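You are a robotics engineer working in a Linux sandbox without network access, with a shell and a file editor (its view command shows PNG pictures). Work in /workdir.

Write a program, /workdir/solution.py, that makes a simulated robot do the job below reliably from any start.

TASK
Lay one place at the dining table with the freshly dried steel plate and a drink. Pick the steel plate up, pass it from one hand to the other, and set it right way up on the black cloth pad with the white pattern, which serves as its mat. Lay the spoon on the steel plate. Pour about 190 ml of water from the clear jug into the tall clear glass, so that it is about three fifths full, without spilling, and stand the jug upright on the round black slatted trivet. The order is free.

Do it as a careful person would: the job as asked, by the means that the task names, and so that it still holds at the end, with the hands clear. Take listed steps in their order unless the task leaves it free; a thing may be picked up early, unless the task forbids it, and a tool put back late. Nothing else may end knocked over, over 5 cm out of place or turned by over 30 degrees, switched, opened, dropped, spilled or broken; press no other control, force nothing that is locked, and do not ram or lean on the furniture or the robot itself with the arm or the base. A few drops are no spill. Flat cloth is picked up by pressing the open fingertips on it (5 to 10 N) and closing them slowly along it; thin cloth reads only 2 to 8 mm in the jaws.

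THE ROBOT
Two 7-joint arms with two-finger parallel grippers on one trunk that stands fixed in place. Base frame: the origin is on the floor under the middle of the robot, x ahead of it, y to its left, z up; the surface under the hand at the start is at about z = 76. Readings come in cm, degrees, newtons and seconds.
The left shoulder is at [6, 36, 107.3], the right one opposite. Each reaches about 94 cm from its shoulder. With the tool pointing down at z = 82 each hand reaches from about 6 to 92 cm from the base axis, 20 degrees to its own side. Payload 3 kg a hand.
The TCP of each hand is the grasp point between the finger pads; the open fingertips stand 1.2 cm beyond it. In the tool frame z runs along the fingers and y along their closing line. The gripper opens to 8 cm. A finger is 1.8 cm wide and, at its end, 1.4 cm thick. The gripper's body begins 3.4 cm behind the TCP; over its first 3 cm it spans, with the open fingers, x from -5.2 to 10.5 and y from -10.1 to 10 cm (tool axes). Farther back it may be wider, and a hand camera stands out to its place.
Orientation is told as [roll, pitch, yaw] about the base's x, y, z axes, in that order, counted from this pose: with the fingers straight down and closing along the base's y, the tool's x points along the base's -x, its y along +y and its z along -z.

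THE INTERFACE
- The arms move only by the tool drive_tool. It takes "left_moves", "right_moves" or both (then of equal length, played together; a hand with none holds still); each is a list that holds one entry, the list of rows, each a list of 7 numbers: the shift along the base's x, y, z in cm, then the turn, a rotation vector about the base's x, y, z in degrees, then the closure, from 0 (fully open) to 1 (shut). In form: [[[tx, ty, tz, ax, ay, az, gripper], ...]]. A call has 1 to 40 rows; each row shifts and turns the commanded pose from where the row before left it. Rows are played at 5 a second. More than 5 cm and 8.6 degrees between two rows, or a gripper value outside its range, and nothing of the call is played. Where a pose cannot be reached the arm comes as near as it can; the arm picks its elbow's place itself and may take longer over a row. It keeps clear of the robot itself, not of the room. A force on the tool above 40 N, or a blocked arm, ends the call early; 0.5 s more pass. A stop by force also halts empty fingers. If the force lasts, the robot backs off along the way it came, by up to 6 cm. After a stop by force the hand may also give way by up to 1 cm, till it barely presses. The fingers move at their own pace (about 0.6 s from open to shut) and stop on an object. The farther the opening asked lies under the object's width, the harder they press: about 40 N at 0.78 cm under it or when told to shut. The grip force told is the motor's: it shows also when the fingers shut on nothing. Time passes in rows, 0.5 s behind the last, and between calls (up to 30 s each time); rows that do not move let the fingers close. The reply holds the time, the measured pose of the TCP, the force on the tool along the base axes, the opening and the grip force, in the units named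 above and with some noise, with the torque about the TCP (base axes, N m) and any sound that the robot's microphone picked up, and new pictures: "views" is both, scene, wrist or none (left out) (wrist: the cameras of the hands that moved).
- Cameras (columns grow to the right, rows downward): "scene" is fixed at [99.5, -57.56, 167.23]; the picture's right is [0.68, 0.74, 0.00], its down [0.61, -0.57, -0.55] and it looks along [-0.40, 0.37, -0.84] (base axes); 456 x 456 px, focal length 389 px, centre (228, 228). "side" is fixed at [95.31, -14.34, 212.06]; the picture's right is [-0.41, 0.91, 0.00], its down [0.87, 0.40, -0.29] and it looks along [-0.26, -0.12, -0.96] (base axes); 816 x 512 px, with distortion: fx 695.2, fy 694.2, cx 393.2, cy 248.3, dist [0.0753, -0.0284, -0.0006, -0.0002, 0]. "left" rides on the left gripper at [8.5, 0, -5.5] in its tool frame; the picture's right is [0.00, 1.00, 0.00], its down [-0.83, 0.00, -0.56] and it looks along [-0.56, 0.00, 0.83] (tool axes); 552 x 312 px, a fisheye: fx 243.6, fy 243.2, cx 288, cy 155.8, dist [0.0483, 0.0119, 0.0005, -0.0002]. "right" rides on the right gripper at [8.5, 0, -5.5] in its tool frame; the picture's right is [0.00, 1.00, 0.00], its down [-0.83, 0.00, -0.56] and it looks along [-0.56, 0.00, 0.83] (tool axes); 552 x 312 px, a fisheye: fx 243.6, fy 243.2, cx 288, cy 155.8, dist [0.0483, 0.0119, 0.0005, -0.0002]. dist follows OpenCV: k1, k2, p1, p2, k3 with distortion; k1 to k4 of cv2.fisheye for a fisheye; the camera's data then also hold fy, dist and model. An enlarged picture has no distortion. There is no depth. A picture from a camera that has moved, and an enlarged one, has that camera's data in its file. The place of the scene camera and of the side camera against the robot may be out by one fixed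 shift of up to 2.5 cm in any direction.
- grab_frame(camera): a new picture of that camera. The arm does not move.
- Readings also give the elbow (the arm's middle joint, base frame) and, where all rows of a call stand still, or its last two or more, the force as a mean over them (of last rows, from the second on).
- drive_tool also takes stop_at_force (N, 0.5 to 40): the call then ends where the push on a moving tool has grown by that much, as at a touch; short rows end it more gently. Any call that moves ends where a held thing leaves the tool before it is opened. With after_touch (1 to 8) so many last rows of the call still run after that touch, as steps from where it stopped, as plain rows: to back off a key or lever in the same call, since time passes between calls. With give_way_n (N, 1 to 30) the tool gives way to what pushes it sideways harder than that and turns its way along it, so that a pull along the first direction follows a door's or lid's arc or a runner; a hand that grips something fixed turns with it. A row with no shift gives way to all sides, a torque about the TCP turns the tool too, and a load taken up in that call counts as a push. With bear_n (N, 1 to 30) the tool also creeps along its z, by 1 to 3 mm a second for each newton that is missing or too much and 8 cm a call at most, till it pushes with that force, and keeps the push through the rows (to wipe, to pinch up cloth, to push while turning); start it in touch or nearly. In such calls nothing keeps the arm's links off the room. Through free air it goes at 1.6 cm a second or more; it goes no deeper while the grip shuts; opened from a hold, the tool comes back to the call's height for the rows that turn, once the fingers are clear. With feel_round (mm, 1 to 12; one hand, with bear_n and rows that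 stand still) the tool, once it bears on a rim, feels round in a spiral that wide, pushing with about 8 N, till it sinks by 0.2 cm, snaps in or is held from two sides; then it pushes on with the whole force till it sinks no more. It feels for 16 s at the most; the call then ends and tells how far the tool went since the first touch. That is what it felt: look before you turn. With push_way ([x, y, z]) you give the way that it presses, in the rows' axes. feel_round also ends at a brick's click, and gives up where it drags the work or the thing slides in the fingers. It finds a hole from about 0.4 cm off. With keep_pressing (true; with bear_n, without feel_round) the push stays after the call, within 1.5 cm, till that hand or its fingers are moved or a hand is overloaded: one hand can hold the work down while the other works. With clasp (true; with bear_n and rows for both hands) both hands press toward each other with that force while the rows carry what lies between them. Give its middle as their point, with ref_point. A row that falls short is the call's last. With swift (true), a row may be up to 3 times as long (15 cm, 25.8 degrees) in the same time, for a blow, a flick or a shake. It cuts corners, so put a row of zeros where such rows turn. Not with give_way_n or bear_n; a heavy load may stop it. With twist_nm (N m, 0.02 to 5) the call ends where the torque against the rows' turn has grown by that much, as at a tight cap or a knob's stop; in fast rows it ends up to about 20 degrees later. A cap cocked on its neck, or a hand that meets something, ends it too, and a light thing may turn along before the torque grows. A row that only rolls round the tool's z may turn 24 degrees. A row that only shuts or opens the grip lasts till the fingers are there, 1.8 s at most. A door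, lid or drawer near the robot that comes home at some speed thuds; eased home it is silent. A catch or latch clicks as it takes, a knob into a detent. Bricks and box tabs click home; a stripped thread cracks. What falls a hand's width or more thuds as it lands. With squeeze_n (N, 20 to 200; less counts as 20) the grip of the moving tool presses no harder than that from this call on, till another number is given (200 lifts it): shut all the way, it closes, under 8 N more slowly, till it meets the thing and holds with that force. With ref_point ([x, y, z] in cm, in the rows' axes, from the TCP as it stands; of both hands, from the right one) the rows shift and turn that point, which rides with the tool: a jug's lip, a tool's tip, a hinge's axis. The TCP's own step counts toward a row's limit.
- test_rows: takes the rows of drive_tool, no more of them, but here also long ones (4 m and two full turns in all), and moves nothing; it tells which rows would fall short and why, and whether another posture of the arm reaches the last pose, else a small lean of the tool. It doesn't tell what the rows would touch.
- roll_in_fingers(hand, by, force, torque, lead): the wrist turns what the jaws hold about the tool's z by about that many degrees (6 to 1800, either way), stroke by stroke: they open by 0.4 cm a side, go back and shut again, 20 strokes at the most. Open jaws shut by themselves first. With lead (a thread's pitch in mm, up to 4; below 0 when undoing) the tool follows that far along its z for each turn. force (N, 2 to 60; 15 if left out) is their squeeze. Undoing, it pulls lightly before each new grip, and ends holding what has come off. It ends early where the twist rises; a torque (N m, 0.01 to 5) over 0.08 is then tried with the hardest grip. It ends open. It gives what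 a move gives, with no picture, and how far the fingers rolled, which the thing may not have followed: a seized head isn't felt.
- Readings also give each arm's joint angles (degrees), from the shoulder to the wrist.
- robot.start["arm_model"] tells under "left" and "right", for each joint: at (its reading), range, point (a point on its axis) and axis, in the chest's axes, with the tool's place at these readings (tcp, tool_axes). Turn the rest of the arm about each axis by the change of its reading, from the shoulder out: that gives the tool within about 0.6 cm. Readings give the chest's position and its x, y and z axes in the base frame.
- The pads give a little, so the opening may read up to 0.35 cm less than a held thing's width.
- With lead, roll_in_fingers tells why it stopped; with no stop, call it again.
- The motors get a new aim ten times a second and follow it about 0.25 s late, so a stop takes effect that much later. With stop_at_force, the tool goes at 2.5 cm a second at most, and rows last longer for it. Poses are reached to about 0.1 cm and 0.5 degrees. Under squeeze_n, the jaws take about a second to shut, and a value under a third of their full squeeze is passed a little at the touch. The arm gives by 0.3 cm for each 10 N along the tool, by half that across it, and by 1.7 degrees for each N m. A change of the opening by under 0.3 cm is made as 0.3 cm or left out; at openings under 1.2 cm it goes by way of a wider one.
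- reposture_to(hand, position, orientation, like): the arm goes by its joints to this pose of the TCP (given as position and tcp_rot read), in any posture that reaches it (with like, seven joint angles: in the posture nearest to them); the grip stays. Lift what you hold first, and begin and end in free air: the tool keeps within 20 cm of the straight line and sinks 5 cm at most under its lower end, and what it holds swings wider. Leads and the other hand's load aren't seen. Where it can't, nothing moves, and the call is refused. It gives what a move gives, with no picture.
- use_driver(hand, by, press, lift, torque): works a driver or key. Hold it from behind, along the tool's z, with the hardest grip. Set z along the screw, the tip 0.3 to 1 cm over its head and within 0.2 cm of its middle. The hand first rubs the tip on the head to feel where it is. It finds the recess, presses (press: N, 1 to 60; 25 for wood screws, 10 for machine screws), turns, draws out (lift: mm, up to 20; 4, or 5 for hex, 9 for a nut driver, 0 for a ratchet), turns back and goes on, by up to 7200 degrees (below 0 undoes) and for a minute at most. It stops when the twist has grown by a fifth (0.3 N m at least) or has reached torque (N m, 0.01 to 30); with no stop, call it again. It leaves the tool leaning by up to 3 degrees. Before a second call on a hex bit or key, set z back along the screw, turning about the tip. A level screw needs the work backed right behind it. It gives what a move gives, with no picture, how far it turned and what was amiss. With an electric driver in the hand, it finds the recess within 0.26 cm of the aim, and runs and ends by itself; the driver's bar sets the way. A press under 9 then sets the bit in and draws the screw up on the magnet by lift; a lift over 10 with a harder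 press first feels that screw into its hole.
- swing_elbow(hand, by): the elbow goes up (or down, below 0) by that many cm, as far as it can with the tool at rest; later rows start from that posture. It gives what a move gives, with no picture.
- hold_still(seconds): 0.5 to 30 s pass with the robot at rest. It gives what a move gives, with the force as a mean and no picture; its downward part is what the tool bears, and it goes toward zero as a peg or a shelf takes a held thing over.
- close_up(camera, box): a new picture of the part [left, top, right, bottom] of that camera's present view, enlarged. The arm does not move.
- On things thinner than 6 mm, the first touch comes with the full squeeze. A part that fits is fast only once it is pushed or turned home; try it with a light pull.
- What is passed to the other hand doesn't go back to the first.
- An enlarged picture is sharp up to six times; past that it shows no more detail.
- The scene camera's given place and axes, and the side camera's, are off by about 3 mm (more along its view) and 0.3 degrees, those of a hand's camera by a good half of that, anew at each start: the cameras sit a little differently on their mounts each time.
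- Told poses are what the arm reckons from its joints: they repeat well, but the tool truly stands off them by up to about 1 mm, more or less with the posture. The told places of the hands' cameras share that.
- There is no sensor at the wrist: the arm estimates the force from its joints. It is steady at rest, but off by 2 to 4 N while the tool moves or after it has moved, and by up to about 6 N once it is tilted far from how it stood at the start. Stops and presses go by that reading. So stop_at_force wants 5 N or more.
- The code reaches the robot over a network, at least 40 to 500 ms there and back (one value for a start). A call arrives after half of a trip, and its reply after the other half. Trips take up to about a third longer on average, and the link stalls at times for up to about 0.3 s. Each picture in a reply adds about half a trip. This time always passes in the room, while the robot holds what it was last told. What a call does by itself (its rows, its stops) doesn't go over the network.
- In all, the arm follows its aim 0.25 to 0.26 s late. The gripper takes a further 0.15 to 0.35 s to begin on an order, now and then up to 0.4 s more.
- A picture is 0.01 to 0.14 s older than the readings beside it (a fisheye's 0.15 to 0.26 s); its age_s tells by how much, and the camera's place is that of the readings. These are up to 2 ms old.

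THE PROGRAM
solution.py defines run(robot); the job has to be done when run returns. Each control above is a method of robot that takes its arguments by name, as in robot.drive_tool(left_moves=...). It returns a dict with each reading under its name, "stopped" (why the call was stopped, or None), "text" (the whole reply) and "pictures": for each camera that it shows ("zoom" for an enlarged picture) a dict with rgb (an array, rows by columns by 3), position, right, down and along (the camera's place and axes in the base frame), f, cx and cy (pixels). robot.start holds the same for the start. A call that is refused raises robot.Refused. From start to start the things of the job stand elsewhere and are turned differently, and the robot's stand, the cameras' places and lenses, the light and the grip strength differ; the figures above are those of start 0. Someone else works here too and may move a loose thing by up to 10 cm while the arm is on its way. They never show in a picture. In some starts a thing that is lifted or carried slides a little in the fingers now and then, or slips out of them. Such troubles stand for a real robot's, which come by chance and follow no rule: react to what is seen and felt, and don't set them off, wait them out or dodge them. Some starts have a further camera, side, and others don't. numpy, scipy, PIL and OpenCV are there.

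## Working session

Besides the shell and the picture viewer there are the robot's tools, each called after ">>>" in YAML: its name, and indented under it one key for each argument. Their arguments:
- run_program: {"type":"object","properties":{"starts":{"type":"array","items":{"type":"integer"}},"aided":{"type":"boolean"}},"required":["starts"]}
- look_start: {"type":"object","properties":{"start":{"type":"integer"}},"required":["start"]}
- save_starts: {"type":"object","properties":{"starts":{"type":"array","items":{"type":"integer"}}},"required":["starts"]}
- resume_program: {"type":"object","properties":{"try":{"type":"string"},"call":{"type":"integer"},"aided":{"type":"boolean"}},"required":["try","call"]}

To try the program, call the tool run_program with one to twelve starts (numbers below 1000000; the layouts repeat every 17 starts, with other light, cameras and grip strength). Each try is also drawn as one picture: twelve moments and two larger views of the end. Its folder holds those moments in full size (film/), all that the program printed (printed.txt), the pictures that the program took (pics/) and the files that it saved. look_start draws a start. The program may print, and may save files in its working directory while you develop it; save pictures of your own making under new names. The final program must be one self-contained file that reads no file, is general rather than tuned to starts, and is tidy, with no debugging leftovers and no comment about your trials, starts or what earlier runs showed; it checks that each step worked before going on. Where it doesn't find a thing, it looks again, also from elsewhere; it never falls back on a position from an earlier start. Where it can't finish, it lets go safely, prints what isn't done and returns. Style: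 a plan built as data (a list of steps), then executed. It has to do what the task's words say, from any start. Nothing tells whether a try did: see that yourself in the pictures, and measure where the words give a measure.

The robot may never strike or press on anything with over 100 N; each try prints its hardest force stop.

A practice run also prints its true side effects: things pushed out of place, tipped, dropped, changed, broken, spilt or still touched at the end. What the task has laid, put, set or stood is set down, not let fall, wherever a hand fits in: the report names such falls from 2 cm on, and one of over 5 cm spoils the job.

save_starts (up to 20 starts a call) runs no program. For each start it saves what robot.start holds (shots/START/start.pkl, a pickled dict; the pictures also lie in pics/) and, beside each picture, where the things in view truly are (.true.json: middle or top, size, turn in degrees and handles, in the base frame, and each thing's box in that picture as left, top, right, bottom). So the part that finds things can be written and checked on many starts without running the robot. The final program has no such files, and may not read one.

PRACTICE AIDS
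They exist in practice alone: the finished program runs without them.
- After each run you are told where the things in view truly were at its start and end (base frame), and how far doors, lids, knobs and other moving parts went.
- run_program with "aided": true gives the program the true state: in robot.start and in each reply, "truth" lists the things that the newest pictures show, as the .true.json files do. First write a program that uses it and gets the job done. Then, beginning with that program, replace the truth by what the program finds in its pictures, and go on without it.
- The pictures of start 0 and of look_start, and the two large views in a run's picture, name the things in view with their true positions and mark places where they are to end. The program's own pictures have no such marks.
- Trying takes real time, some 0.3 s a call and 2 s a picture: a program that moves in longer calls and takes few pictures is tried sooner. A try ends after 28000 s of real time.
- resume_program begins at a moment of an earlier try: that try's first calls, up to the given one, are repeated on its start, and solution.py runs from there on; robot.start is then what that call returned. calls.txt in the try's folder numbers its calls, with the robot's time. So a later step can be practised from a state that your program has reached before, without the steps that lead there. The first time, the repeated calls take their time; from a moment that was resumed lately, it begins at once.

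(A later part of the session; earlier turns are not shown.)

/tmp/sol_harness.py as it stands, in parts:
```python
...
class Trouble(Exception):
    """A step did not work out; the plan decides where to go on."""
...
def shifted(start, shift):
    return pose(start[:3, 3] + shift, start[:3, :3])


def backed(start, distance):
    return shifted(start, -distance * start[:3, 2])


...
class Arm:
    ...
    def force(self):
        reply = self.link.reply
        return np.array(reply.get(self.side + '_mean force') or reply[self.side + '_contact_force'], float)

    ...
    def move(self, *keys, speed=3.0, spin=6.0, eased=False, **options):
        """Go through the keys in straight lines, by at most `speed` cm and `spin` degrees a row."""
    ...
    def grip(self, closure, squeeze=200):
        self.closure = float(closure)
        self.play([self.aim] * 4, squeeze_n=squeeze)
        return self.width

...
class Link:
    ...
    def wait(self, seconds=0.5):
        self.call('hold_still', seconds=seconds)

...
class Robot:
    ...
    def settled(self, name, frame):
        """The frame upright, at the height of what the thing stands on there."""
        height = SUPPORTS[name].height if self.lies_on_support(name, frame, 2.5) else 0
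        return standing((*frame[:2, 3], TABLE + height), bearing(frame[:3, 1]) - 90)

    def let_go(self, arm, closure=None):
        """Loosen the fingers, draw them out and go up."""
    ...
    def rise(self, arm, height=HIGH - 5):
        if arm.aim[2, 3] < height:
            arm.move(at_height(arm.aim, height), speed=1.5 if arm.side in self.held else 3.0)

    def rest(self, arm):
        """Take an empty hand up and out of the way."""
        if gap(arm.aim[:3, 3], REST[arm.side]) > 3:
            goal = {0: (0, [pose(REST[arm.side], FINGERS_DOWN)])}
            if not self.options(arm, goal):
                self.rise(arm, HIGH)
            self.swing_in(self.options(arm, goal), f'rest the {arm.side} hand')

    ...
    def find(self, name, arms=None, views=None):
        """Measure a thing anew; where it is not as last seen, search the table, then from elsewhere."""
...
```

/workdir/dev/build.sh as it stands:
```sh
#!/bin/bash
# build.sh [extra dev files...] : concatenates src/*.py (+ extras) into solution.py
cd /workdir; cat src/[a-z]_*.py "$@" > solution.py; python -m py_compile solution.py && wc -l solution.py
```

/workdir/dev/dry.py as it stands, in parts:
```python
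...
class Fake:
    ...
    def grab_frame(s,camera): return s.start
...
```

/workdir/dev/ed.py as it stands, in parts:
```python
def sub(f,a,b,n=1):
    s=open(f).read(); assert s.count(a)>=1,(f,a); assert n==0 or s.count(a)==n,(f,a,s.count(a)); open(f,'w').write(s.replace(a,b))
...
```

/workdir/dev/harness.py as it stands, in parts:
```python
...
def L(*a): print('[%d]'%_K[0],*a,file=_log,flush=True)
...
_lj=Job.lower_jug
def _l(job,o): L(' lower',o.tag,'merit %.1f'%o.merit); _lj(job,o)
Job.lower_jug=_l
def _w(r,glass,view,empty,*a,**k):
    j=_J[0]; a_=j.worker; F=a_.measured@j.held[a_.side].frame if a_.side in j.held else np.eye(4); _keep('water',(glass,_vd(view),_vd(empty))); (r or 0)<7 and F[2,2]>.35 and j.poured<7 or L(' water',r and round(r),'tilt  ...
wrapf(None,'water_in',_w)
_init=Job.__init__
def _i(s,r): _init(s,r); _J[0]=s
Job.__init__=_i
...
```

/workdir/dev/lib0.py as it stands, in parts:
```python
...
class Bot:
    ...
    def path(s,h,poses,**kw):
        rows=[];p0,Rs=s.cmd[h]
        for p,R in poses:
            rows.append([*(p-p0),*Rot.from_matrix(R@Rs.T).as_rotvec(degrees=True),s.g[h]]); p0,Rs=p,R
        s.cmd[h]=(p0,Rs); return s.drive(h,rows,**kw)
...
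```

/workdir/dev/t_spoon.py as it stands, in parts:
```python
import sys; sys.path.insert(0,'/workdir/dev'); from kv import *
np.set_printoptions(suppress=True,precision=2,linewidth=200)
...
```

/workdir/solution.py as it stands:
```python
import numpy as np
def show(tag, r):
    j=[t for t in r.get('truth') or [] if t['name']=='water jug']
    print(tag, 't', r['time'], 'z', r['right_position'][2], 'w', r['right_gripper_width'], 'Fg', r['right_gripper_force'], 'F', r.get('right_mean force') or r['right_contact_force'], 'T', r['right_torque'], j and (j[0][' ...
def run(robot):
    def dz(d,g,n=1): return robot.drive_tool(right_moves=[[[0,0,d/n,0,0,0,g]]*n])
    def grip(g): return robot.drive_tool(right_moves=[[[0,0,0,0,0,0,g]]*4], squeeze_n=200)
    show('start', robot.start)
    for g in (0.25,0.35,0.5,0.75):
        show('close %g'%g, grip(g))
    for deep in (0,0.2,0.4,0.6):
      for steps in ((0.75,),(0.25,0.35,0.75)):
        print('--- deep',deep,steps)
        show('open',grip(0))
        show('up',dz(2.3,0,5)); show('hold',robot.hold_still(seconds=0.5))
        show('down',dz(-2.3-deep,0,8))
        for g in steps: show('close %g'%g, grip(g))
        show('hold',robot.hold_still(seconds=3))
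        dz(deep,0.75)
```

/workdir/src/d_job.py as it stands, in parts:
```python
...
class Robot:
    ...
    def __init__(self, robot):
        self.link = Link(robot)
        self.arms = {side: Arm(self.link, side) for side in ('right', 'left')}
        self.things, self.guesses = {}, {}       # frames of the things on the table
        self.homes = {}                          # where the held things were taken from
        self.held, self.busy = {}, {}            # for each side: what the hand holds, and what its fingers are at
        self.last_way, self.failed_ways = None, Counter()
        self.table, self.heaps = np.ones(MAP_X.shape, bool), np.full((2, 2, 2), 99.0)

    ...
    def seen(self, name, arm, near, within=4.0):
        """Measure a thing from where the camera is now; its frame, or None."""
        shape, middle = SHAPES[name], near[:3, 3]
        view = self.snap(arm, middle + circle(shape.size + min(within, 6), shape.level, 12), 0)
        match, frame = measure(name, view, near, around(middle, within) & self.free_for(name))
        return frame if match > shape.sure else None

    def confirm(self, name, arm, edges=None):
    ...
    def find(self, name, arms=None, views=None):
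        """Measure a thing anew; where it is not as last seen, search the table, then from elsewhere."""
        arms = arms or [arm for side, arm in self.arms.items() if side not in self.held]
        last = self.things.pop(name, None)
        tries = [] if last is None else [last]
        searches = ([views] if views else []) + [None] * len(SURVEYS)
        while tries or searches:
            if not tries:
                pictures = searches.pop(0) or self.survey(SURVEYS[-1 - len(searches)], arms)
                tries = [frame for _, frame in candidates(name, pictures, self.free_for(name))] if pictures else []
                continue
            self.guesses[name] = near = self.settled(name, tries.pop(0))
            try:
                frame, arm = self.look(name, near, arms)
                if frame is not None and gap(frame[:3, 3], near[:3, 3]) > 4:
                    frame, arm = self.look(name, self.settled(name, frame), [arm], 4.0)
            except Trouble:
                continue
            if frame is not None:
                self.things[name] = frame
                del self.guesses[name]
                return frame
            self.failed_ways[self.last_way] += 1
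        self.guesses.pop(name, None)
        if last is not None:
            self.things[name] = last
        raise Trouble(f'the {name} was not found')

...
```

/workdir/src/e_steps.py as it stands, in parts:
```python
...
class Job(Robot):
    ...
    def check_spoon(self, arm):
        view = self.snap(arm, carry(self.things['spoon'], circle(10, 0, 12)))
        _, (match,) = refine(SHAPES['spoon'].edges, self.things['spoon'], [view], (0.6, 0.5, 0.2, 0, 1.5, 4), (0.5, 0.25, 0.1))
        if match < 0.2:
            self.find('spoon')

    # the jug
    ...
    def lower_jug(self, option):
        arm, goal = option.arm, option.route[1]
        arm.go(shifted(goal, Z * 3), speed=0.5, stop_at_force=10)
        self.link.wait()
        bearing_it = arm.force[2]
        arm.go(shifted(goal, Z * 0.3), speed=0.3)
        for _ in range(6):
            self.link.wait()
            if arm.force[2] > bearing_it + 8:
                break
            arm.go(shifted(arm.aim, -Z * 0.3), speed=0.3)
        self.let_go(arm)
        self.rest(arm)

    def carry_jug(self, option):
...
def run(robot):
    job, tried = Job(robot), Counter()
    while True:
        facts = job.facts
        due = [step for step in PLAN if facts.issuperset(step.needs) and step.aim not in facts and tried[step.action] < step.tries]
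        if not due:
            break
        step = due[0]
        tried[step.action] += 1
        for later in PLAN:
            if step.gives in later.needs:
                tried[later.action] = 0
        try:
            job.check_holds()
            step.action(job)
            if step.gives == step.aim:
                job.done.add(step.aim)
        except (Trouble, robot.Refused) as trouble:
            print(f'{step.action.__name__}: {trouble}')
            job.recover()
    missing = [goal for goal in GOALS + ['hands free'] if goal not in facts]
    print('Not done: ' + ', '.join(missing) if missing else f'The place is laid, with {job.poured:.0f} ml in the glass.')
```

```bash
cd /workdir; cp -r src src_bak3; cat dev/ed.py; cat > /tmp/e1.py <<'EOF'
import sys; sys.path.insert(0,'/workdir/dev')
from ed import *
sub(e,'''        arm.go(shifted(goal, Z * 0.3), speed=0.3)
        for _ in range(6):
            self.link.wait()
            if arm.force[2] > bearing_it + 8:
                break
            arm.go(shifted(arm.aim, -Z * 0.3), speed=0.3)
        self.let_go(arm)
        self.rest(arm)
''','''
        def relieved(by):
            self.link.wait()
            return arm.force[2] > bearing_it + by

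        arm.go(shifted(goal, Z * 0.3), speed=0.3)
        for _ in range(6):
            if relieved(8):
                break
            arm.go(shifted(arm.aim, -Z * 0.3), speed=0.3)
        # The lower finger may be wedged in the loop: close by little steps, and give the jug time to slide off it.
        for closure in (0.25, 0.33, 0.45, GRASPS['jug'].loose):
            arm.grip(closure)
            for _ in range(8):
                if relieved(6):
                    break
        stood = self.settled('jug', arm.aim @ self.held[arm.side].frame)
        arm.move(backed(arm.aim, GRASPS['jug'].back), speed=1)
        if arm.grip(0) < GRASPS['jug'].widest:
            raise Trouble('the jug has come along with the fingers')
        del self.held[arm.side], self.busy[arm.side]
        self.things['jug'] = stood
        self.rise(arm)
        self.rest(arm)
''')
sub(d,'''        self.homes = {}                          # where the held things were taken from
''','''        self.homes = {}                          # where the held things were taken from
        self.unseen = set()                      # things that were searched for in vain
''')
sub(d,'''        return frame if match > shape.sure else None
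''','''        if match < shape.sure:
            return None
        self.unseen.discard(name)
        return frame
''')
sub(d,'''        self.guesses.pop(name, None)
''','''        self.guesses.pop(name, None)
        self.unseen.add(name)
''')
sub(e,'''    missing = [goal for goal in GOALS + ['hands free'] if goal not in facts]
    print('Not done: ' + ', '.join(missing) if missing else f'The place is laid, with {job.poured:.0f} ml in the glass.')
''','''    missing = [goal for goal in GOALS + ['hands free'] if goal not in facts] + [f'{name} found' for name in sorted(job.unseen)]
    print('Not done: ' + ', '.join(missing) if missing else f'The place is laid, with {job.poured:.0f} ml in the glass.')
''')
EOF
python3 /tmp/e1.py; cat src/c_see.py
```

```text
def sub(f,a,b,n=1):
    s=open(f).read(); assert s.count(a)>=1,(f,a); assert n==0 or s.count(a)==n,(f,a,s.count(a)); open(f,'w').write(s.replace(a,b))
def between(f,a,b,new):
    s=open(f).read(); i=s.index(a); j=s.index(b,i) if b else len(s); open(f,'w').write(s[:i]+new+s[j:])
a,b,c,d,e=['/workdir/src/'+x+'.py' for x in 'a_base b_arm c_see d_job e_steps'.split()]
# -------------------------------------------------------------------- seeing

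def outline(corners, count):
    """Evenly spaced (point, tangent) pairs along a closed polygon."""
    corners = np.vstack([corners, corners[:1]])
    along = np.r_[0, np.cumsum(np.linalg.norm(np.diff(corners, axis=0), axis=1))]
    places = (np.arange(count)[:, None] + vec(0.5, 0.3, 0.7)) * along[-1] / count
    points = np.stack([np.interp(places, along, column) for column in corners.T], -1)
    return np.stack([points[:, 0], unit(points[:, 2] - points[:, 1])], 1)


def rings(*sizes):
    return np.vstack([outline(circle(radius, height, 180), count) for radius, height, count in sizes])


def jug_rim():
    angles = np.arange(0.0, 360.0, 2.0)
    radii = np.interp(np.abs(angles - 180), [0, 3, 8, 20, 35, 50, 90, 180], [6.35, 6.3, 6.05, 5.5, 5.1, 4.98, 4.9, 4.75])
    return outline(heading(angles) * radii[:, None] + Z * 21.0, 90)


def jug_handle():
    """Its inner edge, its middle and its outer edge, as seen from the side."""
    inner = np.array([(7.9, 7.6), (8.8, 10.0), (9.55, 12.0), (9.75, 14.0), (9.65, 15.5), (9.2, 16.8), (8.3, 17.8)])
    outer = np.array([(9.0, 7.3), (10.3, 9.7), (11.1, 12.0), (11.4, 14.0), (11.15, 16.0), (10.3, 17.5), (8.8, 18.8)])
    corners = np.vstack([inner, (0.7 * inner + 0.3 * outer)[::-1], outer, inner[::-1]])
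    return outline(corners @ np.array([X, Z]), 120)


def spoon_outline():
    half = np.array([(8.75, 0, 1.0), (8.4, 0.95, 1.0), (7.5, 1.7, 1.0), (6.1, 2.05, 1.0), (4.7, 1.8, 1.0), (3.6, 1.05, 1.1),
                     (3.0, 0.4, 1.2), (1.5, 0.27, 1.5), (-2.0, 0.5, 1.3), (-5.0, 0.72, 0.8), (-7.3, 0.5, 0.4), (-8.7, 0, 0.2)])
    return outline(np.vstack([half, half[-2:0:-1] * vec(1, -1, 1)]), 90)


def pad_outline():
    return outline(np.array([(-7.3, 3.5), (-6.7, 5.1), (0, 6.4), (4, 6.4), (7.7, 4.4), (8.8, -1), (8.6, -2.2), (3, -5),
                             (-5.5, -7.6), (-6.9, -7.3), (-7.3, -3)]) @ np.eye(2, 3) + Z * 0.8, 90)


# edges: what shows of the thing, in a frame that stands under its middle; level: the height of its main edges;
# turns: how many directions to try; dark: the grey that it stays under (the table is 200), if it is dark;
# lined: its edge is a thin dark line; size, top: the room that it takes; sure: the match that counts as found.
Shape = namedtuple('Shape', 'edges level turns dark lined size top sure')
SHAPES = {
    'plate': Shape(rings((11.38, 2.6, 90), (9.1, 2.3, 40), (6.9, 0.4, 30), (4.45, 0.4, 30)), 2.5, 1, 0, False, 11.5, 2.7, 0.28),
    'trivet': Shape(rings((8.9, 1.6, 90)), 1.6, 1, 110, False, 9.0, 1.8, 0.35),
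    'pad': Shape(pad_outline(), 0.8, 60, 70, False, 8.5, 1.9, 0.33),
    'jug': Shape(jug_rim(), 21.0, 24, 0, True, 6.2, 21.0, 0.33),
    'glass': Shape(rings((3.29, 12.5, 60)), 12.5, 1, 0, True, 3.4, 12.5, 0.3),
    'spoon': Shape(spoon_outline(), 1.0, 72, 0, False, 8.8, 1.7, 0.32),
}

CELL = 0.25                                   # the map of the table top
MAP_X, MAP_Y = np.meshgrid(np.arange(15.0, 115.0, CELL), np.arange(-85.0, 45.0, CELL))


def around(point, radius):
    return np.hypot(MAP_X - point[0], MAP_Y - point[1]) <= radius


def edge_field(rgb):
    """Each pixel's edge direction as a doubled angle; about 1 long at a sharp edge, short at a soft shadow."""
    grey = cv2.GaussianBlur(np.log(rgb.astype(np.float32).mean(2) + 20), (0, 0), 1.0)
    down, across = np.gradient(grey - cv2.GaussianBlur(grey, (0, 0), 3.5))
    power = across ** 2 + down ** 2
    norm = 0.6 * power + 0.8 * cv2.GaussianBlur(power, (0, 0), 3.0) + 4 * np.median(power) + 1e-4
    return np.dstack([across ** 2 - down ** 2, 2 * across * down]) / norm[..., None]


def doubled(tangents):
    """The edge field's value on an edge with these tangents."""
    across, down = tangents[..., 0], tangents[..., 1]
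    return -np.stack([across ** 2 - down ** 2, 2 * across * down], -1) / (across ** 2 + down ** 2 + 1e-12)[..., None]


def from_above(view, height):
    """The picture laid onto the map at that height, the table made white, and the cells that it covers."""
    cells = np.dstack([MAP_X, MAP_Y, np.full(MAP_X.shape, height)])
    pixels = view.project(cells)
    rays = unit(cells - view.frame[:3, 3])
    covered = view.shows(pixels, 8) & (rays[..., 2] < -0.45) & (rays @ view.frame[:3, 2] > 0.5)
    if view.fisheye:
        covered &= pixels[..., 1] < 0.69 * view.size[1]      # the fingers show below
    blur = max(0.3, 0.4 * CELL * view.scale_at(cells[covered].mean(0))) if covered.any() else 1.0
    rgb = sample(cv2.GaussianBlur(view.rgb, (0, 0), blur), pixels).astype(np.float32)
    if covered.sum() < 200:
        return rgb, np.zeros_like(covered)
    grey = rgb.mean(2)
    low, high = np.percentile(grey[covered], [65, 90])
    return rgb * 200 / (rgb[covered & (grey >= low) & (grey <= high)].mean(0) + 1), covered


def candidates(name, views, allowed, count=3, base=TABLE):
    """The likeliest places of a thing on the table, best first, as (match, frame)."""
    shape = SHAPES[name]
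    field, dark, coloured, cover = 0, 0, 0, 0
    for view in views:
        rgb, covered = from_above(view, base + shape.level)
        field = field + edge_field(rgb) * covered[..., None]
        dark = dark + (rgb.mean(2) < (shape.dark or 90)) * covered
        coloured = coloured + (np.ptp(rgb, axis=2) > 0.3 * rgb.max(2) + 8) * covered
        cover = cover + covered
    cover = np.maximum(cover, 1 if len(views) == 1 else 1.5).astype(np.float32)
    field = cv2.GaussianBlur((field / cover[..., None]).astype(np.float32), (0, 0), 1.0)
    edges = shape.edges[np.abs(shape.edges[:, 0, 2] - shape.level) < 1.0]
    reach = int(np.linalg.norm(edges[:, 0, :2], axis=1).max() / CELL) + 2
    matches = []
    for yaw in np.arange(shape.turns) * 360.0 / shape.turns:
        points, tangents = (edges @ turn(Z * yaw).T).transpose(1, 0, 2)
        kernel = np.zeros((2 * reach + 1, 2 * reach + 1, 2), np.float32)
        columns, rows = np.round(points[:, :2] / CELL).astype(int).T + reach
        np.add.at(kernel, (rows, columns), doubled(tangents) / len(points))
        matches.append(sum(cv2.filter2D(field[..., c], -1, kernel[..., c], borderType=cv2.BORDER_CONSTANT) for c in (0, 1)))
    match, yaws = np.max(matches, 0), np.argmax(matches, 0) * 360.0 / shape.turns
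    dark, coloured = (cv2.blur((part / cover).astype(np.float32), (reach, reach)) for part in (dark, coloured))
    match *= np.clip(dark / 0.45, 0, 1) * (1 - coloured) if shape.dark else (1 - 0.5 * dark) * (1 - 0.5 * coloured)
    match[~allowed] = -1
    found = []
    for _ in range(count):
        best = np.unravel_index(match.argmax(), match.shape)
        found.append((float(match[best]), standing((MAP_X[best], MAP_Y[best], base), yaws[best])))
        match[around(found[-1][1][:3, 3], 5)] = -1
    return found


def match_edges(edges, frames, view, field):
    """How well the edges, placed by each of the frames, lie on the picture's edges (0 to 1)."""
    pixels = view.project(carry(frames, edges[:, 0]))
    tangents = view.project(carry(frames, edges[:, 0] + 0.1 * edges[:, 1])) - pixels
    shown = view.shows(pixels)
    agreement = (sample(field, pixels) * doubled(tangents)).sum(-1) * shown
    return agreement.sum(-1) / np.maximum(shown.sum(-1), 0.6 * len(edges))


def refine(edges, frame, views, spread, blurs=(0.25, 0.1), pivot=(0, 0, 0), stiffness=0.003):
    """Move the frame till the edges fit the pictures best. Gives (frame, match in each picture).

    spread: how far it may be off along and about its own x, y and z; it turns about the pivot.
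    """
    random = np.random.default_rng(0)
    spread = np.array(spread, float)
    fields = [edge_field(view.rgb) for view in views]
    middle = carry(frame, edges[:, 0]).mean(0)

    def moved(changes):
        return frame @ pose(changes[:, :3]) @ turned_about(pivot, changes[:, 3:])

    mean, scatter = np.zeros(6), np.eye(6)
    for blur in blurs:
        blurred = [cv2.GaussianBlur(field, (0, 0), max(0.8, blur * view.scale_at(middle))) for view, field in zip(views, fields)]
        for _ in range(5):
            draws = np.vstack([mean, random.multivariate_normal(mean, scatter, 100 * np.count_nonzero(spread))])
            total = sum(match_edges(edges, moved(draws * spread), *pair) for pair in zip(views, blurred))
            best = draws[np.argsort(stiffness * (draws ** 2).sum(1) - total)[:len(draws) // 12]]
            scatter = (best - mean).T @ (best - mean) / len(best) + 1e-5 * np.eye(6)
            mean = best.mean(0)
        scatter = 2 * scatter + 0.003 * np.eye(6)
    result = moved(mean[None] * spread)
    return result[0], [float(match_edges(edges, result, *pair)[0]) for pair in zip(views, blurred)]


def dark_line(edges, frame, view):
    """1 where the edges lie on a line that is darker than both its sides, 0 where they do not."""
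    across = np.cross(edges[:, 1], Z)[:, None] * np.linspace(-0.36, 0.36, 13)[:, None]
    grey = sample(view.rgb.mean(2).astype(np.float32), view.project(carry(frame, edges[:, :1] + across))) + 10
    ratio = grey[:, 4:9].min(1) / np.minimum(grey[:, :2].mean(1), grey[:, -2:].mean(1))
    return float(np.clip((0.95 - np.percentile(ratio, 40)) / 0.15, 0, 1))


def measure(name, view, near, allowed):
    """Find a thing in a close picture, at the height of the frame where it is expected: (match, frame)."""
    shape = SHAPES[name]
    starts = [start for n, start in enumerate(candidates(name, [view], allowed, 2, near[2, 3])) if n == 0 or start[0] > 0.15]
    if shape.lined:      # anything may show through a clear thing and spoil its rough match
        starts.append((shape.sure, near))
    spread = (0.3, 0.3, 0, 0, 0, 200.0 / shape.turns if shape.turns > 1 else 0)
    results = []
    for rough, start in starts:
        frame, (match,) = refine(shape.edges, start, [view], spread)
        results.append((np.sqrt(max(match, 0) * max(rough, 0)) * (dark_line(shape.edges, frame, view) if shape.lined else 1), frame))
    match, frame = max(results, key=lambda result: result[0])
    if name == 'jug':    # only the small spout tells how it is turned
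        fits = [refine(shape.edges, frame @ standing((0, 0, 0), yaw), [view], spread) for yaw in range(0, 360, 24)]
        frame = max(fits, key=lambda fit: fit[1])[0]
    return match, frame


GLASS_FLOOR = 0.6


def glass_inside(height):
    return 2.72 + 0.036 * height


def millilitres(level):
    low, high = glass_inside(GLASS_FLOOR), glass_inside(level)
    return np.pi / 3 * (level - GLASS_FLOOR) * (low ** 2 + low * high + high ** 2)


def water_in(glass, view, empty, least, most):
    """Millilitres in the glass, or None: its surface is a new edge round what has changed since it was empty."""
    def logarithm(picture):
        return np.log(cv2.GaussianBlur(picture.rgb.astype(np.float32), (0, 0), 1.2) + 15)

    change = logarithm(view) - logarithm(empty)
    change -= np.median(change, (0, 1))
    levels = np.arange(GLASS_FLOOR, 12.2, 0.04)
    levels = levels[(millilitres(levels) >= least) & (millilitres(levels) <= most)][:, None, None]
    scale = view.scale_at(glass[:3, 3] + Z * 6)
    rim = view.project(carry(glass, circle(1.0, 0.0, 60) * glass_inside(levels) + Z * levels))
    tangents = unit(np.roll(rim, -1, 1) - np.roll(rim, 1, 1))
    outward = scale * tangents[..., ::-1] * vec(1, -1)
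    outward *= np.sign((outward * (rim - rim.mean(1, keepdims=True))).sum(-1, keepdims=True))

    def step(image, full):
        across = [sample(image, rim - reach * outward) - sample(image, rim + reach * outward) for reach in (0.1, 0.2, 0.35)]
        return np.clip(np.mean(across, 0) / full, -1, 1).mean(1)

    new_edges = cv2.GaussianBlur(edge_field(view.rgb) - edge_field(empty.rgb), (0, 0), 0.07 * scale)
    score = (step(change[..., 1:].mean(2) - change[..., 0], 0.08) + step(np.abs(change.mean(2)), 0.15)
             + 2 * (sample(new_edges, rim) * doubled(tangents)).sum(-1).mean(1)) / 3
    return millilitres(float(levels[score.argmax(), 0, 0])) if score.max() > 0.2 else None


def table_top(views):
    """The table's cells on the map, and the distances from the coloured heaps on it (food, cloth)."""
    white, coloured, cover = 0, 0, 0
    for view in views:
        rgb, covered = from_above(view, TABLE + 1)
        colour = np.ptp(rgb, axis=2) > 0.25 * rgb.max(2) + 8
        white = white + (~colour & (rgb.mean(2) > 130) & covered)
        coloured, cover = coloured + (colour & covered), cover + covered
    table = cv2.morphologyEx((white > 0.6 * cover).astype(np.uint8), cv2.MORPH_OPEN, np.ones((13, 13)))
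    count, labels, stats, _ = cv2.connectedComponentsWithStats(table)
    if count < 2:
        raise Trouble('the table was not found')
    largest = (labels == 1 + stats[1:, cv2.CC_STAT_AREA].argmax()).astype(np.uint8)
    table = cv2.fillConvexPoly(np.zeros_like(table), cv2.convexHull(cv2.findNonZero(largest)), 1)
    table = cv2.erode(table, np.ones((17, 17)))
    taken = cv2.morphologyEx(table & (coloured > 0.6 * cover), cv2.MORPH_OPEN, np.ones((3, 3)))
    inside = ndimage.distance_transform_edt(cv2.morphologyEx(taken, cv2.MORPH_CLOSE, np.ones((9, 9)))) * CELL
    inside = ndimage.maximum_filter(inside, 5)[::4, ::4].T
    heights = np.where(inside > 0, np.minimum(1.5 + inside, 7.0), -1)
    return table > 0, ndimage.distance_transform_edt(np.arange(25) > heights[..., None]) - 0.5
```

```bash
cd /workdir; cat > /tmp/e2.py <<'EOF'
import sys; sys.path.insert(0,'/workdir/dev')
from ed import *
sub(e,'''        if match < 0.2:
            self.find('spoon')
''','''        self.unseen.discard('spoon')
        if match < 0.2:
            self.find('spoon')
''')
sub('/workdir/dev/harness.py',"def _l(job,o): L(' lower',o.tag,'merit %.1f'%o.merit); _lj(job,o)","""def _l(job,o):
    L(' lower',o.tag,'merit %.1f'%o.merit); w=job.link.wait; fs=[]
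    def ww(*a):
        w(*a); fs.append('%.1f/%.1f/%s'%(o.arm.force[2],o.arm.width,_T.get('water jug',{}).get('centre',[0,0,0])[2]))
    job.link.wait=ww
    try: _lj(job,o)
    finally: del job.link.wait; L(' lowered',' '.join(fs))""")
EOF
python3 /tmp/e2.py; dev/build.sh dev/harness.py; python3 -c "import ast;ast.parse(open('solution.py').read())"; cat dev/d.sh; cat dev/l.sh
```

```text
1742 solution.py
#!/bin/bash
cd /workdir; export OMP_NUM_THREADS=1; (python dev/dry.py 0,1,2,3,4,5,6,7,8 $1 > /tmp/d1.txt 2>&1 & python dev/dry.py 9,10,11,12,13,14,15,16 $1 > /tmp/d2.txt 2>&1; wait); cat /tmp/d1.txt /tmp/d2.txt | sed 's/The place is laid.*/ok/' | cut -c1-${2:-300}
#!/bin/bash
# l.sh [n] [grep -v pattern]: logs of last n runs
for d in $(ls -dtr /workdir/runs/* | tail -${1:-1}); do echo "#### $d"; grep -Ev "${2:-^$}" $d/log.txt | cut -c1-${3:-200}; done
```

>>> run_program:
  starts: [108,109,126,125,112,113,114,115]
  aided: true

```text
start 108: the program ran to its end; ended at 566 s after 306 calls; force stops 0; side effects: none; picture: runs/036_start108/film.png
truly, at the start (base frame, cm): steel plate middle [41.0, -48.0, 77.4], turned -90.0 degrees; pot holder middle [38.5, -22.9, 76.9]; spoon middle [60.0, -7.0, 76.8], turned -90.0 degrees; water jug middle [66.6, -42.9, 86.5], turned -170.0 degrees; tall glass middle [66.6, -29.4, 82.3], turned 137.0 degrees; trivet middle [89.7, -25.5, 76.9], turned 165.0 degrees
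truly, at the end (base frame, cm): steel plate middle [39.1, -22.9, 79.2], turned -94.0 degrees; pot holder middle [38.5, -22.8, 76.9]; spoon middle [36.9, -22.1, 79.8], turned 0.0 degrees; water jug middle [87.1, -25.3, 88.3], turned -180.0 degrees; tall glass middle [66.6, -29.4, 82.3], turned 137.0 degrees; trivet middle [89.7, -25.5, 76.9], turned 165.0 degrees
pass_plate: there is no free way to take the plate
The place is laid, with 188 ml in the glass.

start 109: the program ran to its end; ended at 537 s after 318 calls; force stops 0; side effects: none; picture: runs/036_start109/film.png
truly, at the start (base frame, cm): steel plate middle [48.2, -43.8, 77.4], turned 87.0 degrees; pot holder middle [43.5, -17.9, 76.9]; spoon middle [65.0, -2.0, 76.8], turned -90.0 degrees; water jug middle [73.0, -52.4, 86.5], turned -90.0 degrees; tall glass middle [89.6, -24.5, 82.3], turned 56.0 degrees; trivet middle [74.0, -16.0, 76.9], turned -90.0 degrees
truly, at the end (base frame, cm): steel plate middle [43.8, -17.4, 79.2], turned 55.0 degrees; pot holder middle [43.6, -17.9, 76.9]; spoon middle [41.8, -16.8, 79.8], turned 0.0 degrees; water jug middle [72.2, -17.0, 88.3], turned -150.0 degrees; tall glass middle [89.6, -24.5, 82.3], turned 56.0 degrees; trivet middle [74.0, -16.0, 76.9], turned -90.0 degrees
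The place is laid, with 183 ml in the glass.

start 126: the program ran to its end; ended at 487 s after 324 calls; force stops 1, the hardest at 40 N; side effects: none; picture: runs/036_start126/film.png
truly, at the start (base frame, cm): steel plate middle [48.2, -43.8, 77.4], turned 87.0 degrees; pot holder middle [43.5, -17.9, 76.9]; spoon middle [65.0, -2.0, 76.8], turned -90.0 degrees; water jug middle [73.0, -52.4, 86.5], turned -90.0 degrees; tall glass middle [89.6, -24.5, 82.3], turned 56.0 degrees; trivet middle [74.0, -16.0, 76.9], turned -90.0 degrees
truly, at the end (base frame, cm): steel plate middle [43.9, -17.4, 79.2], turned 55.0 degrees; pot holder middle [43.6, -17.9, 76.9]; spoon middle [42.1, -17.5, 79.8], turned 1.0 degrees; water jug middle [72.6, -17.5, 88.3], turned -145.0 degrees; tall glass middle [89.6, -24.5, 82.3], turned 56.0 degrees; trivet middle [74.0, -16.0, 76.9], turned -90.0 degrees
pour: the right hand did not get through
The place is laid, with 184 ml in the glass.

start 125: the program ran to its end; ended at 445 s after 298 calls; force stops 0; side effects: none; picture: runs/036_start125/film.png
truly, at the start (base frame, cm): steel plate middle [41.0, -48.0, 77.4], turned -90.0 degrees; pot holder middle [38.5, -22.9, 76.9]; spoon middle [60.0, -7.0, 76.8], turned -90.0 degrees; water jug middle [66.6, -42.9, 86.5], turned -170.0 degrees; tall glass middle [66.6, -29.4, 82.3], turned 137.0 degrees; trivet middle [89.7, -25.5, 76.9], turned 165.0 degrees
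truly, at the end (base frame, cm): steel plate middle [39.2, -22.9, 79.2], turned -80.0 degrees; pot holder middle [38.5, -22.9, 76.9]; spoon middle [37.3, -23.0, 79.8], turned 15.0 degrees; water jug middle [87.5, -25.7, 88.3], turned 180.0 degrees; tall glass middle [66.6, -29.4, 82.3], turned 137.0 degrees; trivet middle [89.7, -25.5, 76.9], turned 165.0 degrees
The place is laid, with 189 ml in the glass.

start 112: the program ran to its end; ended at 513 s after 309 calls; force stops 0; side effects: none; picture: runs/036_start112/film.png
truly, at the start (base frame, cm): steel plate middle [53.1, -42.1, 77.4], turned 104.0 degrees; pot holder middle [48.5, -17.9, 76.9]; spoon middle [70.0, -2.0, 76.8], turned -90.0 degrees; water jug middle [79.1, -44.2, 86.5], turned 180.0 degrees; tall glass middle [63.7, -21.9, 82.3], turned -97.0 degrees; trivet middle [91.0, -19.2, 76.9], turned 161.0 degrees
truly, at the end (base frame, cm): steel plate middle [48.1, -18.0, 79.2], turned 103.0 degrees; pot holder middle [48.5, -17.8, 76.9]; spoon middle [50.6, -17.1, 79.9], turned -165.0 degrees; water jug middle [89.2, -18.8, 88.3], turned 171.0 degrees; tall glass middle [63.7, -21.9, 82.3], turned -97.0 degrees; trivet middle [91.0, -19.2, 76.9], turned 161.0 degrees
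The place is laid, with 189 ml in the glass.

start 113: the program ran to its end; ended at 576 s after 321 calls; force stops 0; side effects: none; picture: runs/036_start113/film.png
truly, at the start (base frame, cm): steel plate middle [46.4, -30.4, 77.4], turned -6.0 degrees; pot holder middle [43.5, -7.9, 76.9]; spoon middle [65.0, 8.0, 76.8], turned -90.0 degrees; water jug middle [73.0, -42.4, 86.5], turned -90.0 degrees; tall glass middle [65.2, -20.9, 82.3], turned 50.0 degrees; trivet middle [85.6, -8.0, 76.9], turned 12.0 degrees
truly, at the end (base frame, cm): steel plate middle [43.8, -7.5, 79.2], turned -57.0 degrees; pot holder middle [43.5, -7.9, 76.9]; spoon middle [41.7, -7.4, 79.8], turned 0.0 degrees; water jug middle [83.7, -9.0, 88.3], turned -155.0 degrees; tall glass middle [65.2, -20.9, 82.3], turned 51.0 degrees; trivet middle [85.6, -8.0, 76.9], turned 12.0 degrees
The place is laid, with 184 ml in the glass.

start 114: the program ran to its end; ended at 583 s after 321 calls; force stops 0; side effects: none; picture: runs/036_start114/film.png
truly, at the start (base frame, cm): steel plate middle [46.0, -38.0, 77.4], turned -90.0 degrees; pot holder middle [43.5, -12.9, 76.9]; spoon middle [65.0, 3.0, 76.8], turned -90.0 degrees; water jug middle [73.0, -47.4, 86.5], turned -90.0 degrees; tall glass middle [66.5, -29.3, 82.3], turned -108.0 degrees; trivet middle [74.0, -11.0, 76.9], turned -90.0 degrees
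truly, at the end (base frame, cm): steel plate middle [44.0, -12.9, 79.2], turned -124.0 degrees; pot holder middle [43.5, -12.9, 76.9]; spoon middle [41.6, -12.9, 79.8], turned -1.0 degrees; water jug middle [72.2, -12.3, 88.3], turned -144.0 degrees; tall glass middle [66.5, -29.3, 82.3], turned -108.0 degrees; trivet middle [74.0, -11.0, 76.9], turned -90.0 degrees
The place is laid, with 187 ml in the glass.

start 115: the program ran to its end; ended at 478 s after 319 calls; force stops 0; side effects: none; picture: runs/036_start115/film.png
truly, at the start (base frame, cm): steel plate middle [51.0, -38.0, 77.4], turned -90.0 degrees; pot holder middle [48.5, -12.9, 76.9]; spoon middle [70.0, 3.0, 76.8], turned -90.0 degrees; water jug middle [78.0, -47.4, 86.5], turned -90.0 degrees; tall glass middle [67.7, -32.4, 82.3], turned 93.0 degrees; trivet middle [90.8, -14.3, 76.9], turned -18.0 degrees
truly, at the end (base frame, cm): steel plate middle [48.8, -12.8, 79.2], turned -124.0 degrees; pot holder middle [48.5, -12.9, 76.9]; spoon middle [46.4, -12.4, 79.8], turned -1.0 degrees; water jug middle [89.5, -16.0, 88.3], turned -125.0 degrees; tall glass middle [67.7, -32.4, 82.3], turned 93.0 degrees; trivet middle [90.8, -14.3, 76.9], turned -18.0 degrees
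The place is laid, with 185 ml in the glass.
```

```bash
cd /workdir; for d in runs/036_*; do echo $d; grep -E "lowered|TROUBLE|MOVED" $d/log.txt | cut -c1-260; done; grep -B12 -A12 "did not get through" runs/036_start126/log.txt | cut -c1-330;  grep -B12 -A8 "TROUBLE" runs/036_start108/log.txt | cut -c1-330
```

```text
runs/036_start108
[60] TROUBLE there is no free way to take the plate
[296]  lowered -8.9/6.7/91.6 -10.2/6.7/88.8 -9.0/6.7/88.6 -8.5/6.7/88.3 2.7/6.7/88.3 1.8/6.0/88.3 1.1/5.3/88.3 1.1/4.4/88.3 1.2/1.9/88.3
runs/036_start109
[308]  lowered -14.2/6.7/91.3 -13.2/6.7/88.7 -12.2/6.7/88.3 -0.1/6.7/88.3 -2.6/6.0/88.3 -3.2/5.3/88.3 -3.2/4.4/88.3 -3.2/2.0/88.3
runs/036_start112
[299]  lowered -8.3/6.7/91.7 -8.2/6.7/88.9 -8.1/6.7/88.6 -10.6/6.7/88.4 -1.3/6.7/88.3 6.1/6.7/88.3 3.4/5.8/88.3 2.5/5.3/88.3 2.5/4.5/88.3 2.4/2.0/88.3
runs/036_start113
[311]  lowered -9.1/6.7/91.1 -9.1/6.7/88.4 -0.3/6.7/88.3 0.0/6.0/88.3 -0.5/5.3/88.3 -0.5/4.3/88.3 -0.5/2.0/88.3
runs/036_start114
[311]  lowered -12.1/6.7/91.2 -11.5/6.7/88.5 -4.8/6.7/88.3 2.8/6.7/88.3 0.7/6.0/88.3 -0.3/5.3/88.3 -0.3/4.3/88.3 -0.2/1.9/88.3
runs/036_start115
[309]  lowered -10.9/6.6/91.2 -12.1/6.6/88.5 -9.2/6.6/88.3 -0.5/6.6/88.3 0.9/6.0/88.3 0.3/5.3/88.3 0.3/4.4/88.3 0.3/2.0/88.3
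runs/036_start125
[288]  lowered -10.1/6.6/91.3 -8.6/6.6/88.5 -5.0/6.6/88.4 2.2/6.6/88.3 0.2/6.0/88.3 0.1/5.3/88.3 0.1/4.4/88.3 0.1/2.0/88.3
runs/036_start126
[182] TROUBLE the right hand did not get through
[314]  lowered -6.8/6.6/90.9 -1.3/6.6/88.3 7.8/6.6/88.3 5.6/5.9/88.3 4.5/5.3/88.3 4.5/4.4/88.3 4.5/2.0/88.3
[152]   grip right 0.35 w 5.2 F 0.0 [-1.2  0.4 -1.2] z 94.6
[155]   grip right 0 w 8.0 F 0.1 [-0.1  0.2 -0.4] z 108.0
[159]  measure jug 0.56 [ 72.7 -49.5  76. ] yaw -179 err [0.  0.2] yaw 0.3 true z 86.5 tilt 0
[164]  way the jug's handle right ((), 1, 24) merit 91.9 of 2 [ 17.  13.  -2. 116. -86.  94.  39.]
[165]   grip right 0.75 w 1.98 F 0.0 [2.2 1.4 2.6] z 112.8
[167]   refine [0.5] shift [-0.2  0.5  0. ] turn [ 0.   0.  -0.8]
[171]   refine [0.29] shift [-0.4  0.2  0. ] turn [0. 0. 0.]
[173]   grip right 0 w 6.36 F 0.1 [1.6 2.4 1.6] z 88.8
[174]   held jug right err(tool) [-0.2  0.2 -0.4] w 6.64 tilt 5/3 yaw -176/-177.0
[175] == pour t 294.3 cpu 33
[179]  measure glass 0.44 [ 90.1 -24.7  76. ] yaw 0 err [ 0.5 -0.2] yaw 0.0 true z 82.3 tilt 0
[182]   text reposture_to ['stopped (right hand): the force on the tool passed its limit at 40 N (the readings are from after the stop); the commanded pose is now the measured one']
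[182] TROUBLE the right hand did not get through
[185] == pour t 306.9 cpu 33
[189]  measure glass 0.43 [ 90.1 -24.6  76. ] yaw 0 err [ 0.5 -0.1] yaw 0.0 true z 82.3 tilt 0
[199]  way watch the glass left (320, 60, 50, -60) merit 23.2 of 45 [-10.  17.  41. 112.  56.  24. -11.]
[201]   refine [0.33] shift [-0.   0.1  0. ] turn [0. 0. 0.]
[204]   refine [0.46] shift [-0.1  0.4  0.6] turn [ 0.8  1.2 -0.5]
[204]  in hand jug True w 6.64 err [0.1 0.4 0.2] tilt 43.0/43 yaw -131/-131.0
[205]   held jug right err(tool) [-0.1 -0.4 -0.1] w 6.64 tilt 43/43 yaw -131/-131.0
[206]   refine [0.34] shift [-0.   0.1  0. ] turn [0. 0. 0.]
[252]  water None tilt 70.9/71
[256]  water None tilt 73.1/73
[260]  water 44 tilt 75.7/76
[264]  water 111 tilt 77.8/78
[56]  in hand plate True w 0.27 err [-0.1 -0.  -0. ] tilt 16.3/17 yaw -100/-88.0
[56] == pass_plate t 91.5 cpu 11
[57]   held plate right err(tool) [ 0.3  5.4 -4.1] w 0.23 tilt 8/30 yaw -90/-78.0
[59]   refine [0.04] shift [ 0.5 -0.2 -0.4] turn [-0.6 -1.  -0. ]
[59]   refine [0.04] shift [-0.3  0.2  0.5] turn [-0.6  2.6  0. ]
[59]   refine [0.06] shift [ 0.  -0.3  0.1] turn [ 0.9  0.4 -0. ]
[59]   refine [0.14] shift [ 0.  -0.1 -0.1] turn [-0.9 -0.3 -0. ]
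[59]   refine [0.14] shift [ 0.2 -0.1 -0.1] turn [-0.9 -0.8 -0. ]
[59]   refine [0.29] shift [ 0.1  0.2 -1.3] turn [-0.1 -7.3 -0. ]
[59]  in hand plate True w 0.23 err [-0.1 -1.1  0.7] tilt 29.5/30 yaw -90/-78.0
[60]   held plate right err(tool) [ 0.1 -0.1 -1.3] w 0.23 tilt 30/30 yaw -90/-78.0
[60]   grip left 0.3 w 5.62 F 0.0 [ 1.  -0.2 -0.5] z 120.0
[60] TROUBLE there is no free way to take the plate
[62] == pass_plate t 111.0 cpu 12
[65]   refine [0.15] shift [ 0.4  0.2 -1.6] turn [ -0.1 -11.3  -0. ]
[65]   refine [0.28] shift [ 0.1  0.1 -1.7] turn [-0.2 -9.7 -0. ]
[65]   refine [0.32] shift [-0.1  0.3 -1. ] turn [-2.3 -4.9  0. ]
[65]   refine [0.32] shift [-0.4  0.3  0.7] turn [-2.3  5.   0. ]
[65]   refine [0.17] shift [0.5 0.3 0. ] turn [-2.  -0.2 -0. ]
[65]   refine [0.14] shift [ 0.4 -0.   0.3] turn [-0.2  2.   0. ]
[65]  in hand plate True w 0.23 err [ 0.4 -1.  -1.1] tilt 3.5/8 yaw -90/-79.0
```

```bash
cd /workdir; cp solution.py /tmp/sol_harness.py; sed -n 172,200p runs/036_start126/calls.txt; grep -h "passed its limit" runs/*/log.txt -B1 | cut -c1-160 | head -60; grep -l "passed its limit" runs/*/log.txt
cat > solution.py <<'EOF'
def run(robot):
    r=robot.start
    print(r['text'][:1500])
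    print([t for t in r.get('truth') or [] if t['name']=='water jug'])
    robot.grab_frame(camera='scene'); robot.grab_frame(camera='right'); robot.grab_frame(camera='left')
EOF
```

```text
172 282.3 s drive_tool
173 288.4 s drive_tool
174 290.1 s drive_tool
175 294.3 s drive_tool
176 297.1 s reposture_to
177 297.9 s drive_tool
178 298.9 s hold_still
179 299.0 s close_up
180 301.8 s reposture_to
181 302.5 s drive_tool
182 303.8 s reposture_to
183 304.8 s hold_still
184 306.2 s drive_tool
185 306.9 s drive_tool
186 309.5 s reposture_to
187 310.3 s drive_tool
188 311.3 s hold_still
189 311.4 s close_up
190 314.1 s reposture_to
191 314.9 s drive_tool
192 316.1 s reposture_to
193 317.0 s reposture_to
194 317.9 s reposture_to
195 318.8 s reposture_to
196 319.7 s reposture_to
197 320.5 s drive_tool
198 323.4 s reposture_to
199 324.1 s drive_tool
200 325.1 s hold_still
[175]   held jug right err(tool) [-0.3  0.6 -0.4] w 6.37 tilt 3/2 yaw -132/-133.0
[175]   text drive_tool ['stopped in row 4 (right hand): the force on the tool passed its limit at 40 N (the readings are from after the stop); the commanded po
[175] TROUBLE the right hand was stopped: stopped in row 4 (right hand): the force on the tool passed its limit at 40 N (the readings are from after the stop); 
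--
[157]   held jug right err(tool) [-0.2 -0.4 -0.2] w 6.64 tilt 3/2 yaw 133/127.0
[157]   text drive_tool ['stopped in row 3 (right hand): the force on the tool passed its limit at 40 N (the readings are from after the stop); the commanded po
[157] TROUBLE the right hand was stopped: stopped in row 3 (right hand): the force on the tool passed its limit at 40 N (the readings are from after the stop); 
--
[371]   grip right 0 w 6.38 F 0.0 [ 1.7 -1.1  0.9] z 88.8
[372]   text drive_tool ['stopped in row 4 (right hand): the force on the tool passed its limit at 40 N (the readings are from after the stop); the commanded po
[372] TROUBLE the right hand was stopped: stopped in row 4 (right hand): the force on the tool passed its limit at 40 N (the readings are from after the stop); 
--
[68]   grip right 1 w 0.37 F 21.4 [-0.2 -0.   0.9] z 82.1
[71]   text drive_tool ['stopped in row 3 (right hand): the force on the tool passed its limit at 40 N (the readings are from after the stop); the commanded pos
--
[179]  measure glass 0.44 [ 90.1 -24.7  76. ] yaw 0 err [ 0.5 -0.2] yaw 0.0 true z 82.3 tilt 0
[182]   text reposture_to ['stopped (right hand): the force on the tool passed its limit at 40 N (the readings are from after the stop); the commanded pose is n
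runs/025_start1/log.txt
runs/026_start4/log.txt
runs/027_start9/log.txt
runs/029_start40/log.txt
runs/036_start126/log.txt
```

>>> resume_program:
  try: "036_start126"
  call: 182
  aided: true

```text
start 126: the program ran to its end; ended at 304 s after 3 calls; force stops 1, the hardest at 40 N; side effects: water jug is still touched; picture: runs/037_start126/film.png
truly, at the start (base frame, cm): steel plate middle [48.2, -43.8, 77.4], turned 87.0 degrees; pot holder middle [43.5, -17.9, 76.9]; spoon middle [65.0, -2.0, 76.8], turned -90.0 degrees; water jug middle [73.0, -52.4, 86.5], turned -90.0 degrees; tall glass middle [89.6, -24.5, 82.3], turned 56.0 degrees; trivet middle [74.0, -16.0, 76.9], turned -90.0 degrees
truly, at the end (base frame, cm): steel plate middle [43.9, -17.4, 79.2], turned 55.0 degrees; pot holder middle [43.6, -17.9, 76.9]; spoon middle [42.1, -17.5, 79.8], turned 1.0 degrees; water jug middle [70.3, -49.7, 103.7], turned -176.0 degrees; tall glass middle [89.6, -24.5, 82.3], turned 56.0 degrees; trivet middle [74.0, -16.0, 76.9], turned -90.0 degrees; red cloth middle [95.8, -45.1, 77.3], its own corners [[90.7, -32.0, 76.3], [88.1, -46.9, 76.6], [90.1, -54.2, 78.3], [101.6, -34.9, 78.1]], 51% lying open
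time: 303.8
left_position: [40.02, 30.05, 119.96]
left_tcp_rot: [0.1, 0.0, 0.3]
left_contact_force: [-0.6, 1.6, 0.6]
left_torque: [-0.25, -0.17, 0.07]
left_gripper_width: 8.0
left_gripper_force: 0.1
left_joint angles: [-39.4, -49.5, 33.2, 134.2, 24.5, 90.2, -16.0]
left_elbow: [-6.31, 20.1, 133.11]
right_position: [66.02, -49.65, 106.24]
right_tcp_rot: [-89.3, 2.8, 9.9]
right_contact_force: [2.0, 2.3, -8.6]
right_torque: [0.43, 0.82, -0.65]
right_gripper_width: 6.64
right_gripper_force: 0.1
right_joint angles: [16.4, 19.1, -11.0, 116.9, -89.8, 84.2, 43.0]
right_elbow: [23.7, -32.42, 134.53]
chest position: [0.03, -0.03, 107.3]
chest axes: [[1.0, 0.0, -0.0002], [0.0, 1.0, 0.0002], [0.0002, -0.0002, 1.0]]
stops so far: 1, the hardest at 40 N
stopped (right hand): the force on the tool passed its limit at 40 N (the readings are from after the stop); the commanded pose is now the measured one
[{'name': 'water jug', 'centre': [70.3, -49.7, 103.7], 'size': [17.5, 11.9, 21.0], 'yaw': -176.0, 'tilt': 5, 'foot_top_z': [92.5, 114.9], 'handles': [[62.6, -50.2, 107.2]]}]
```

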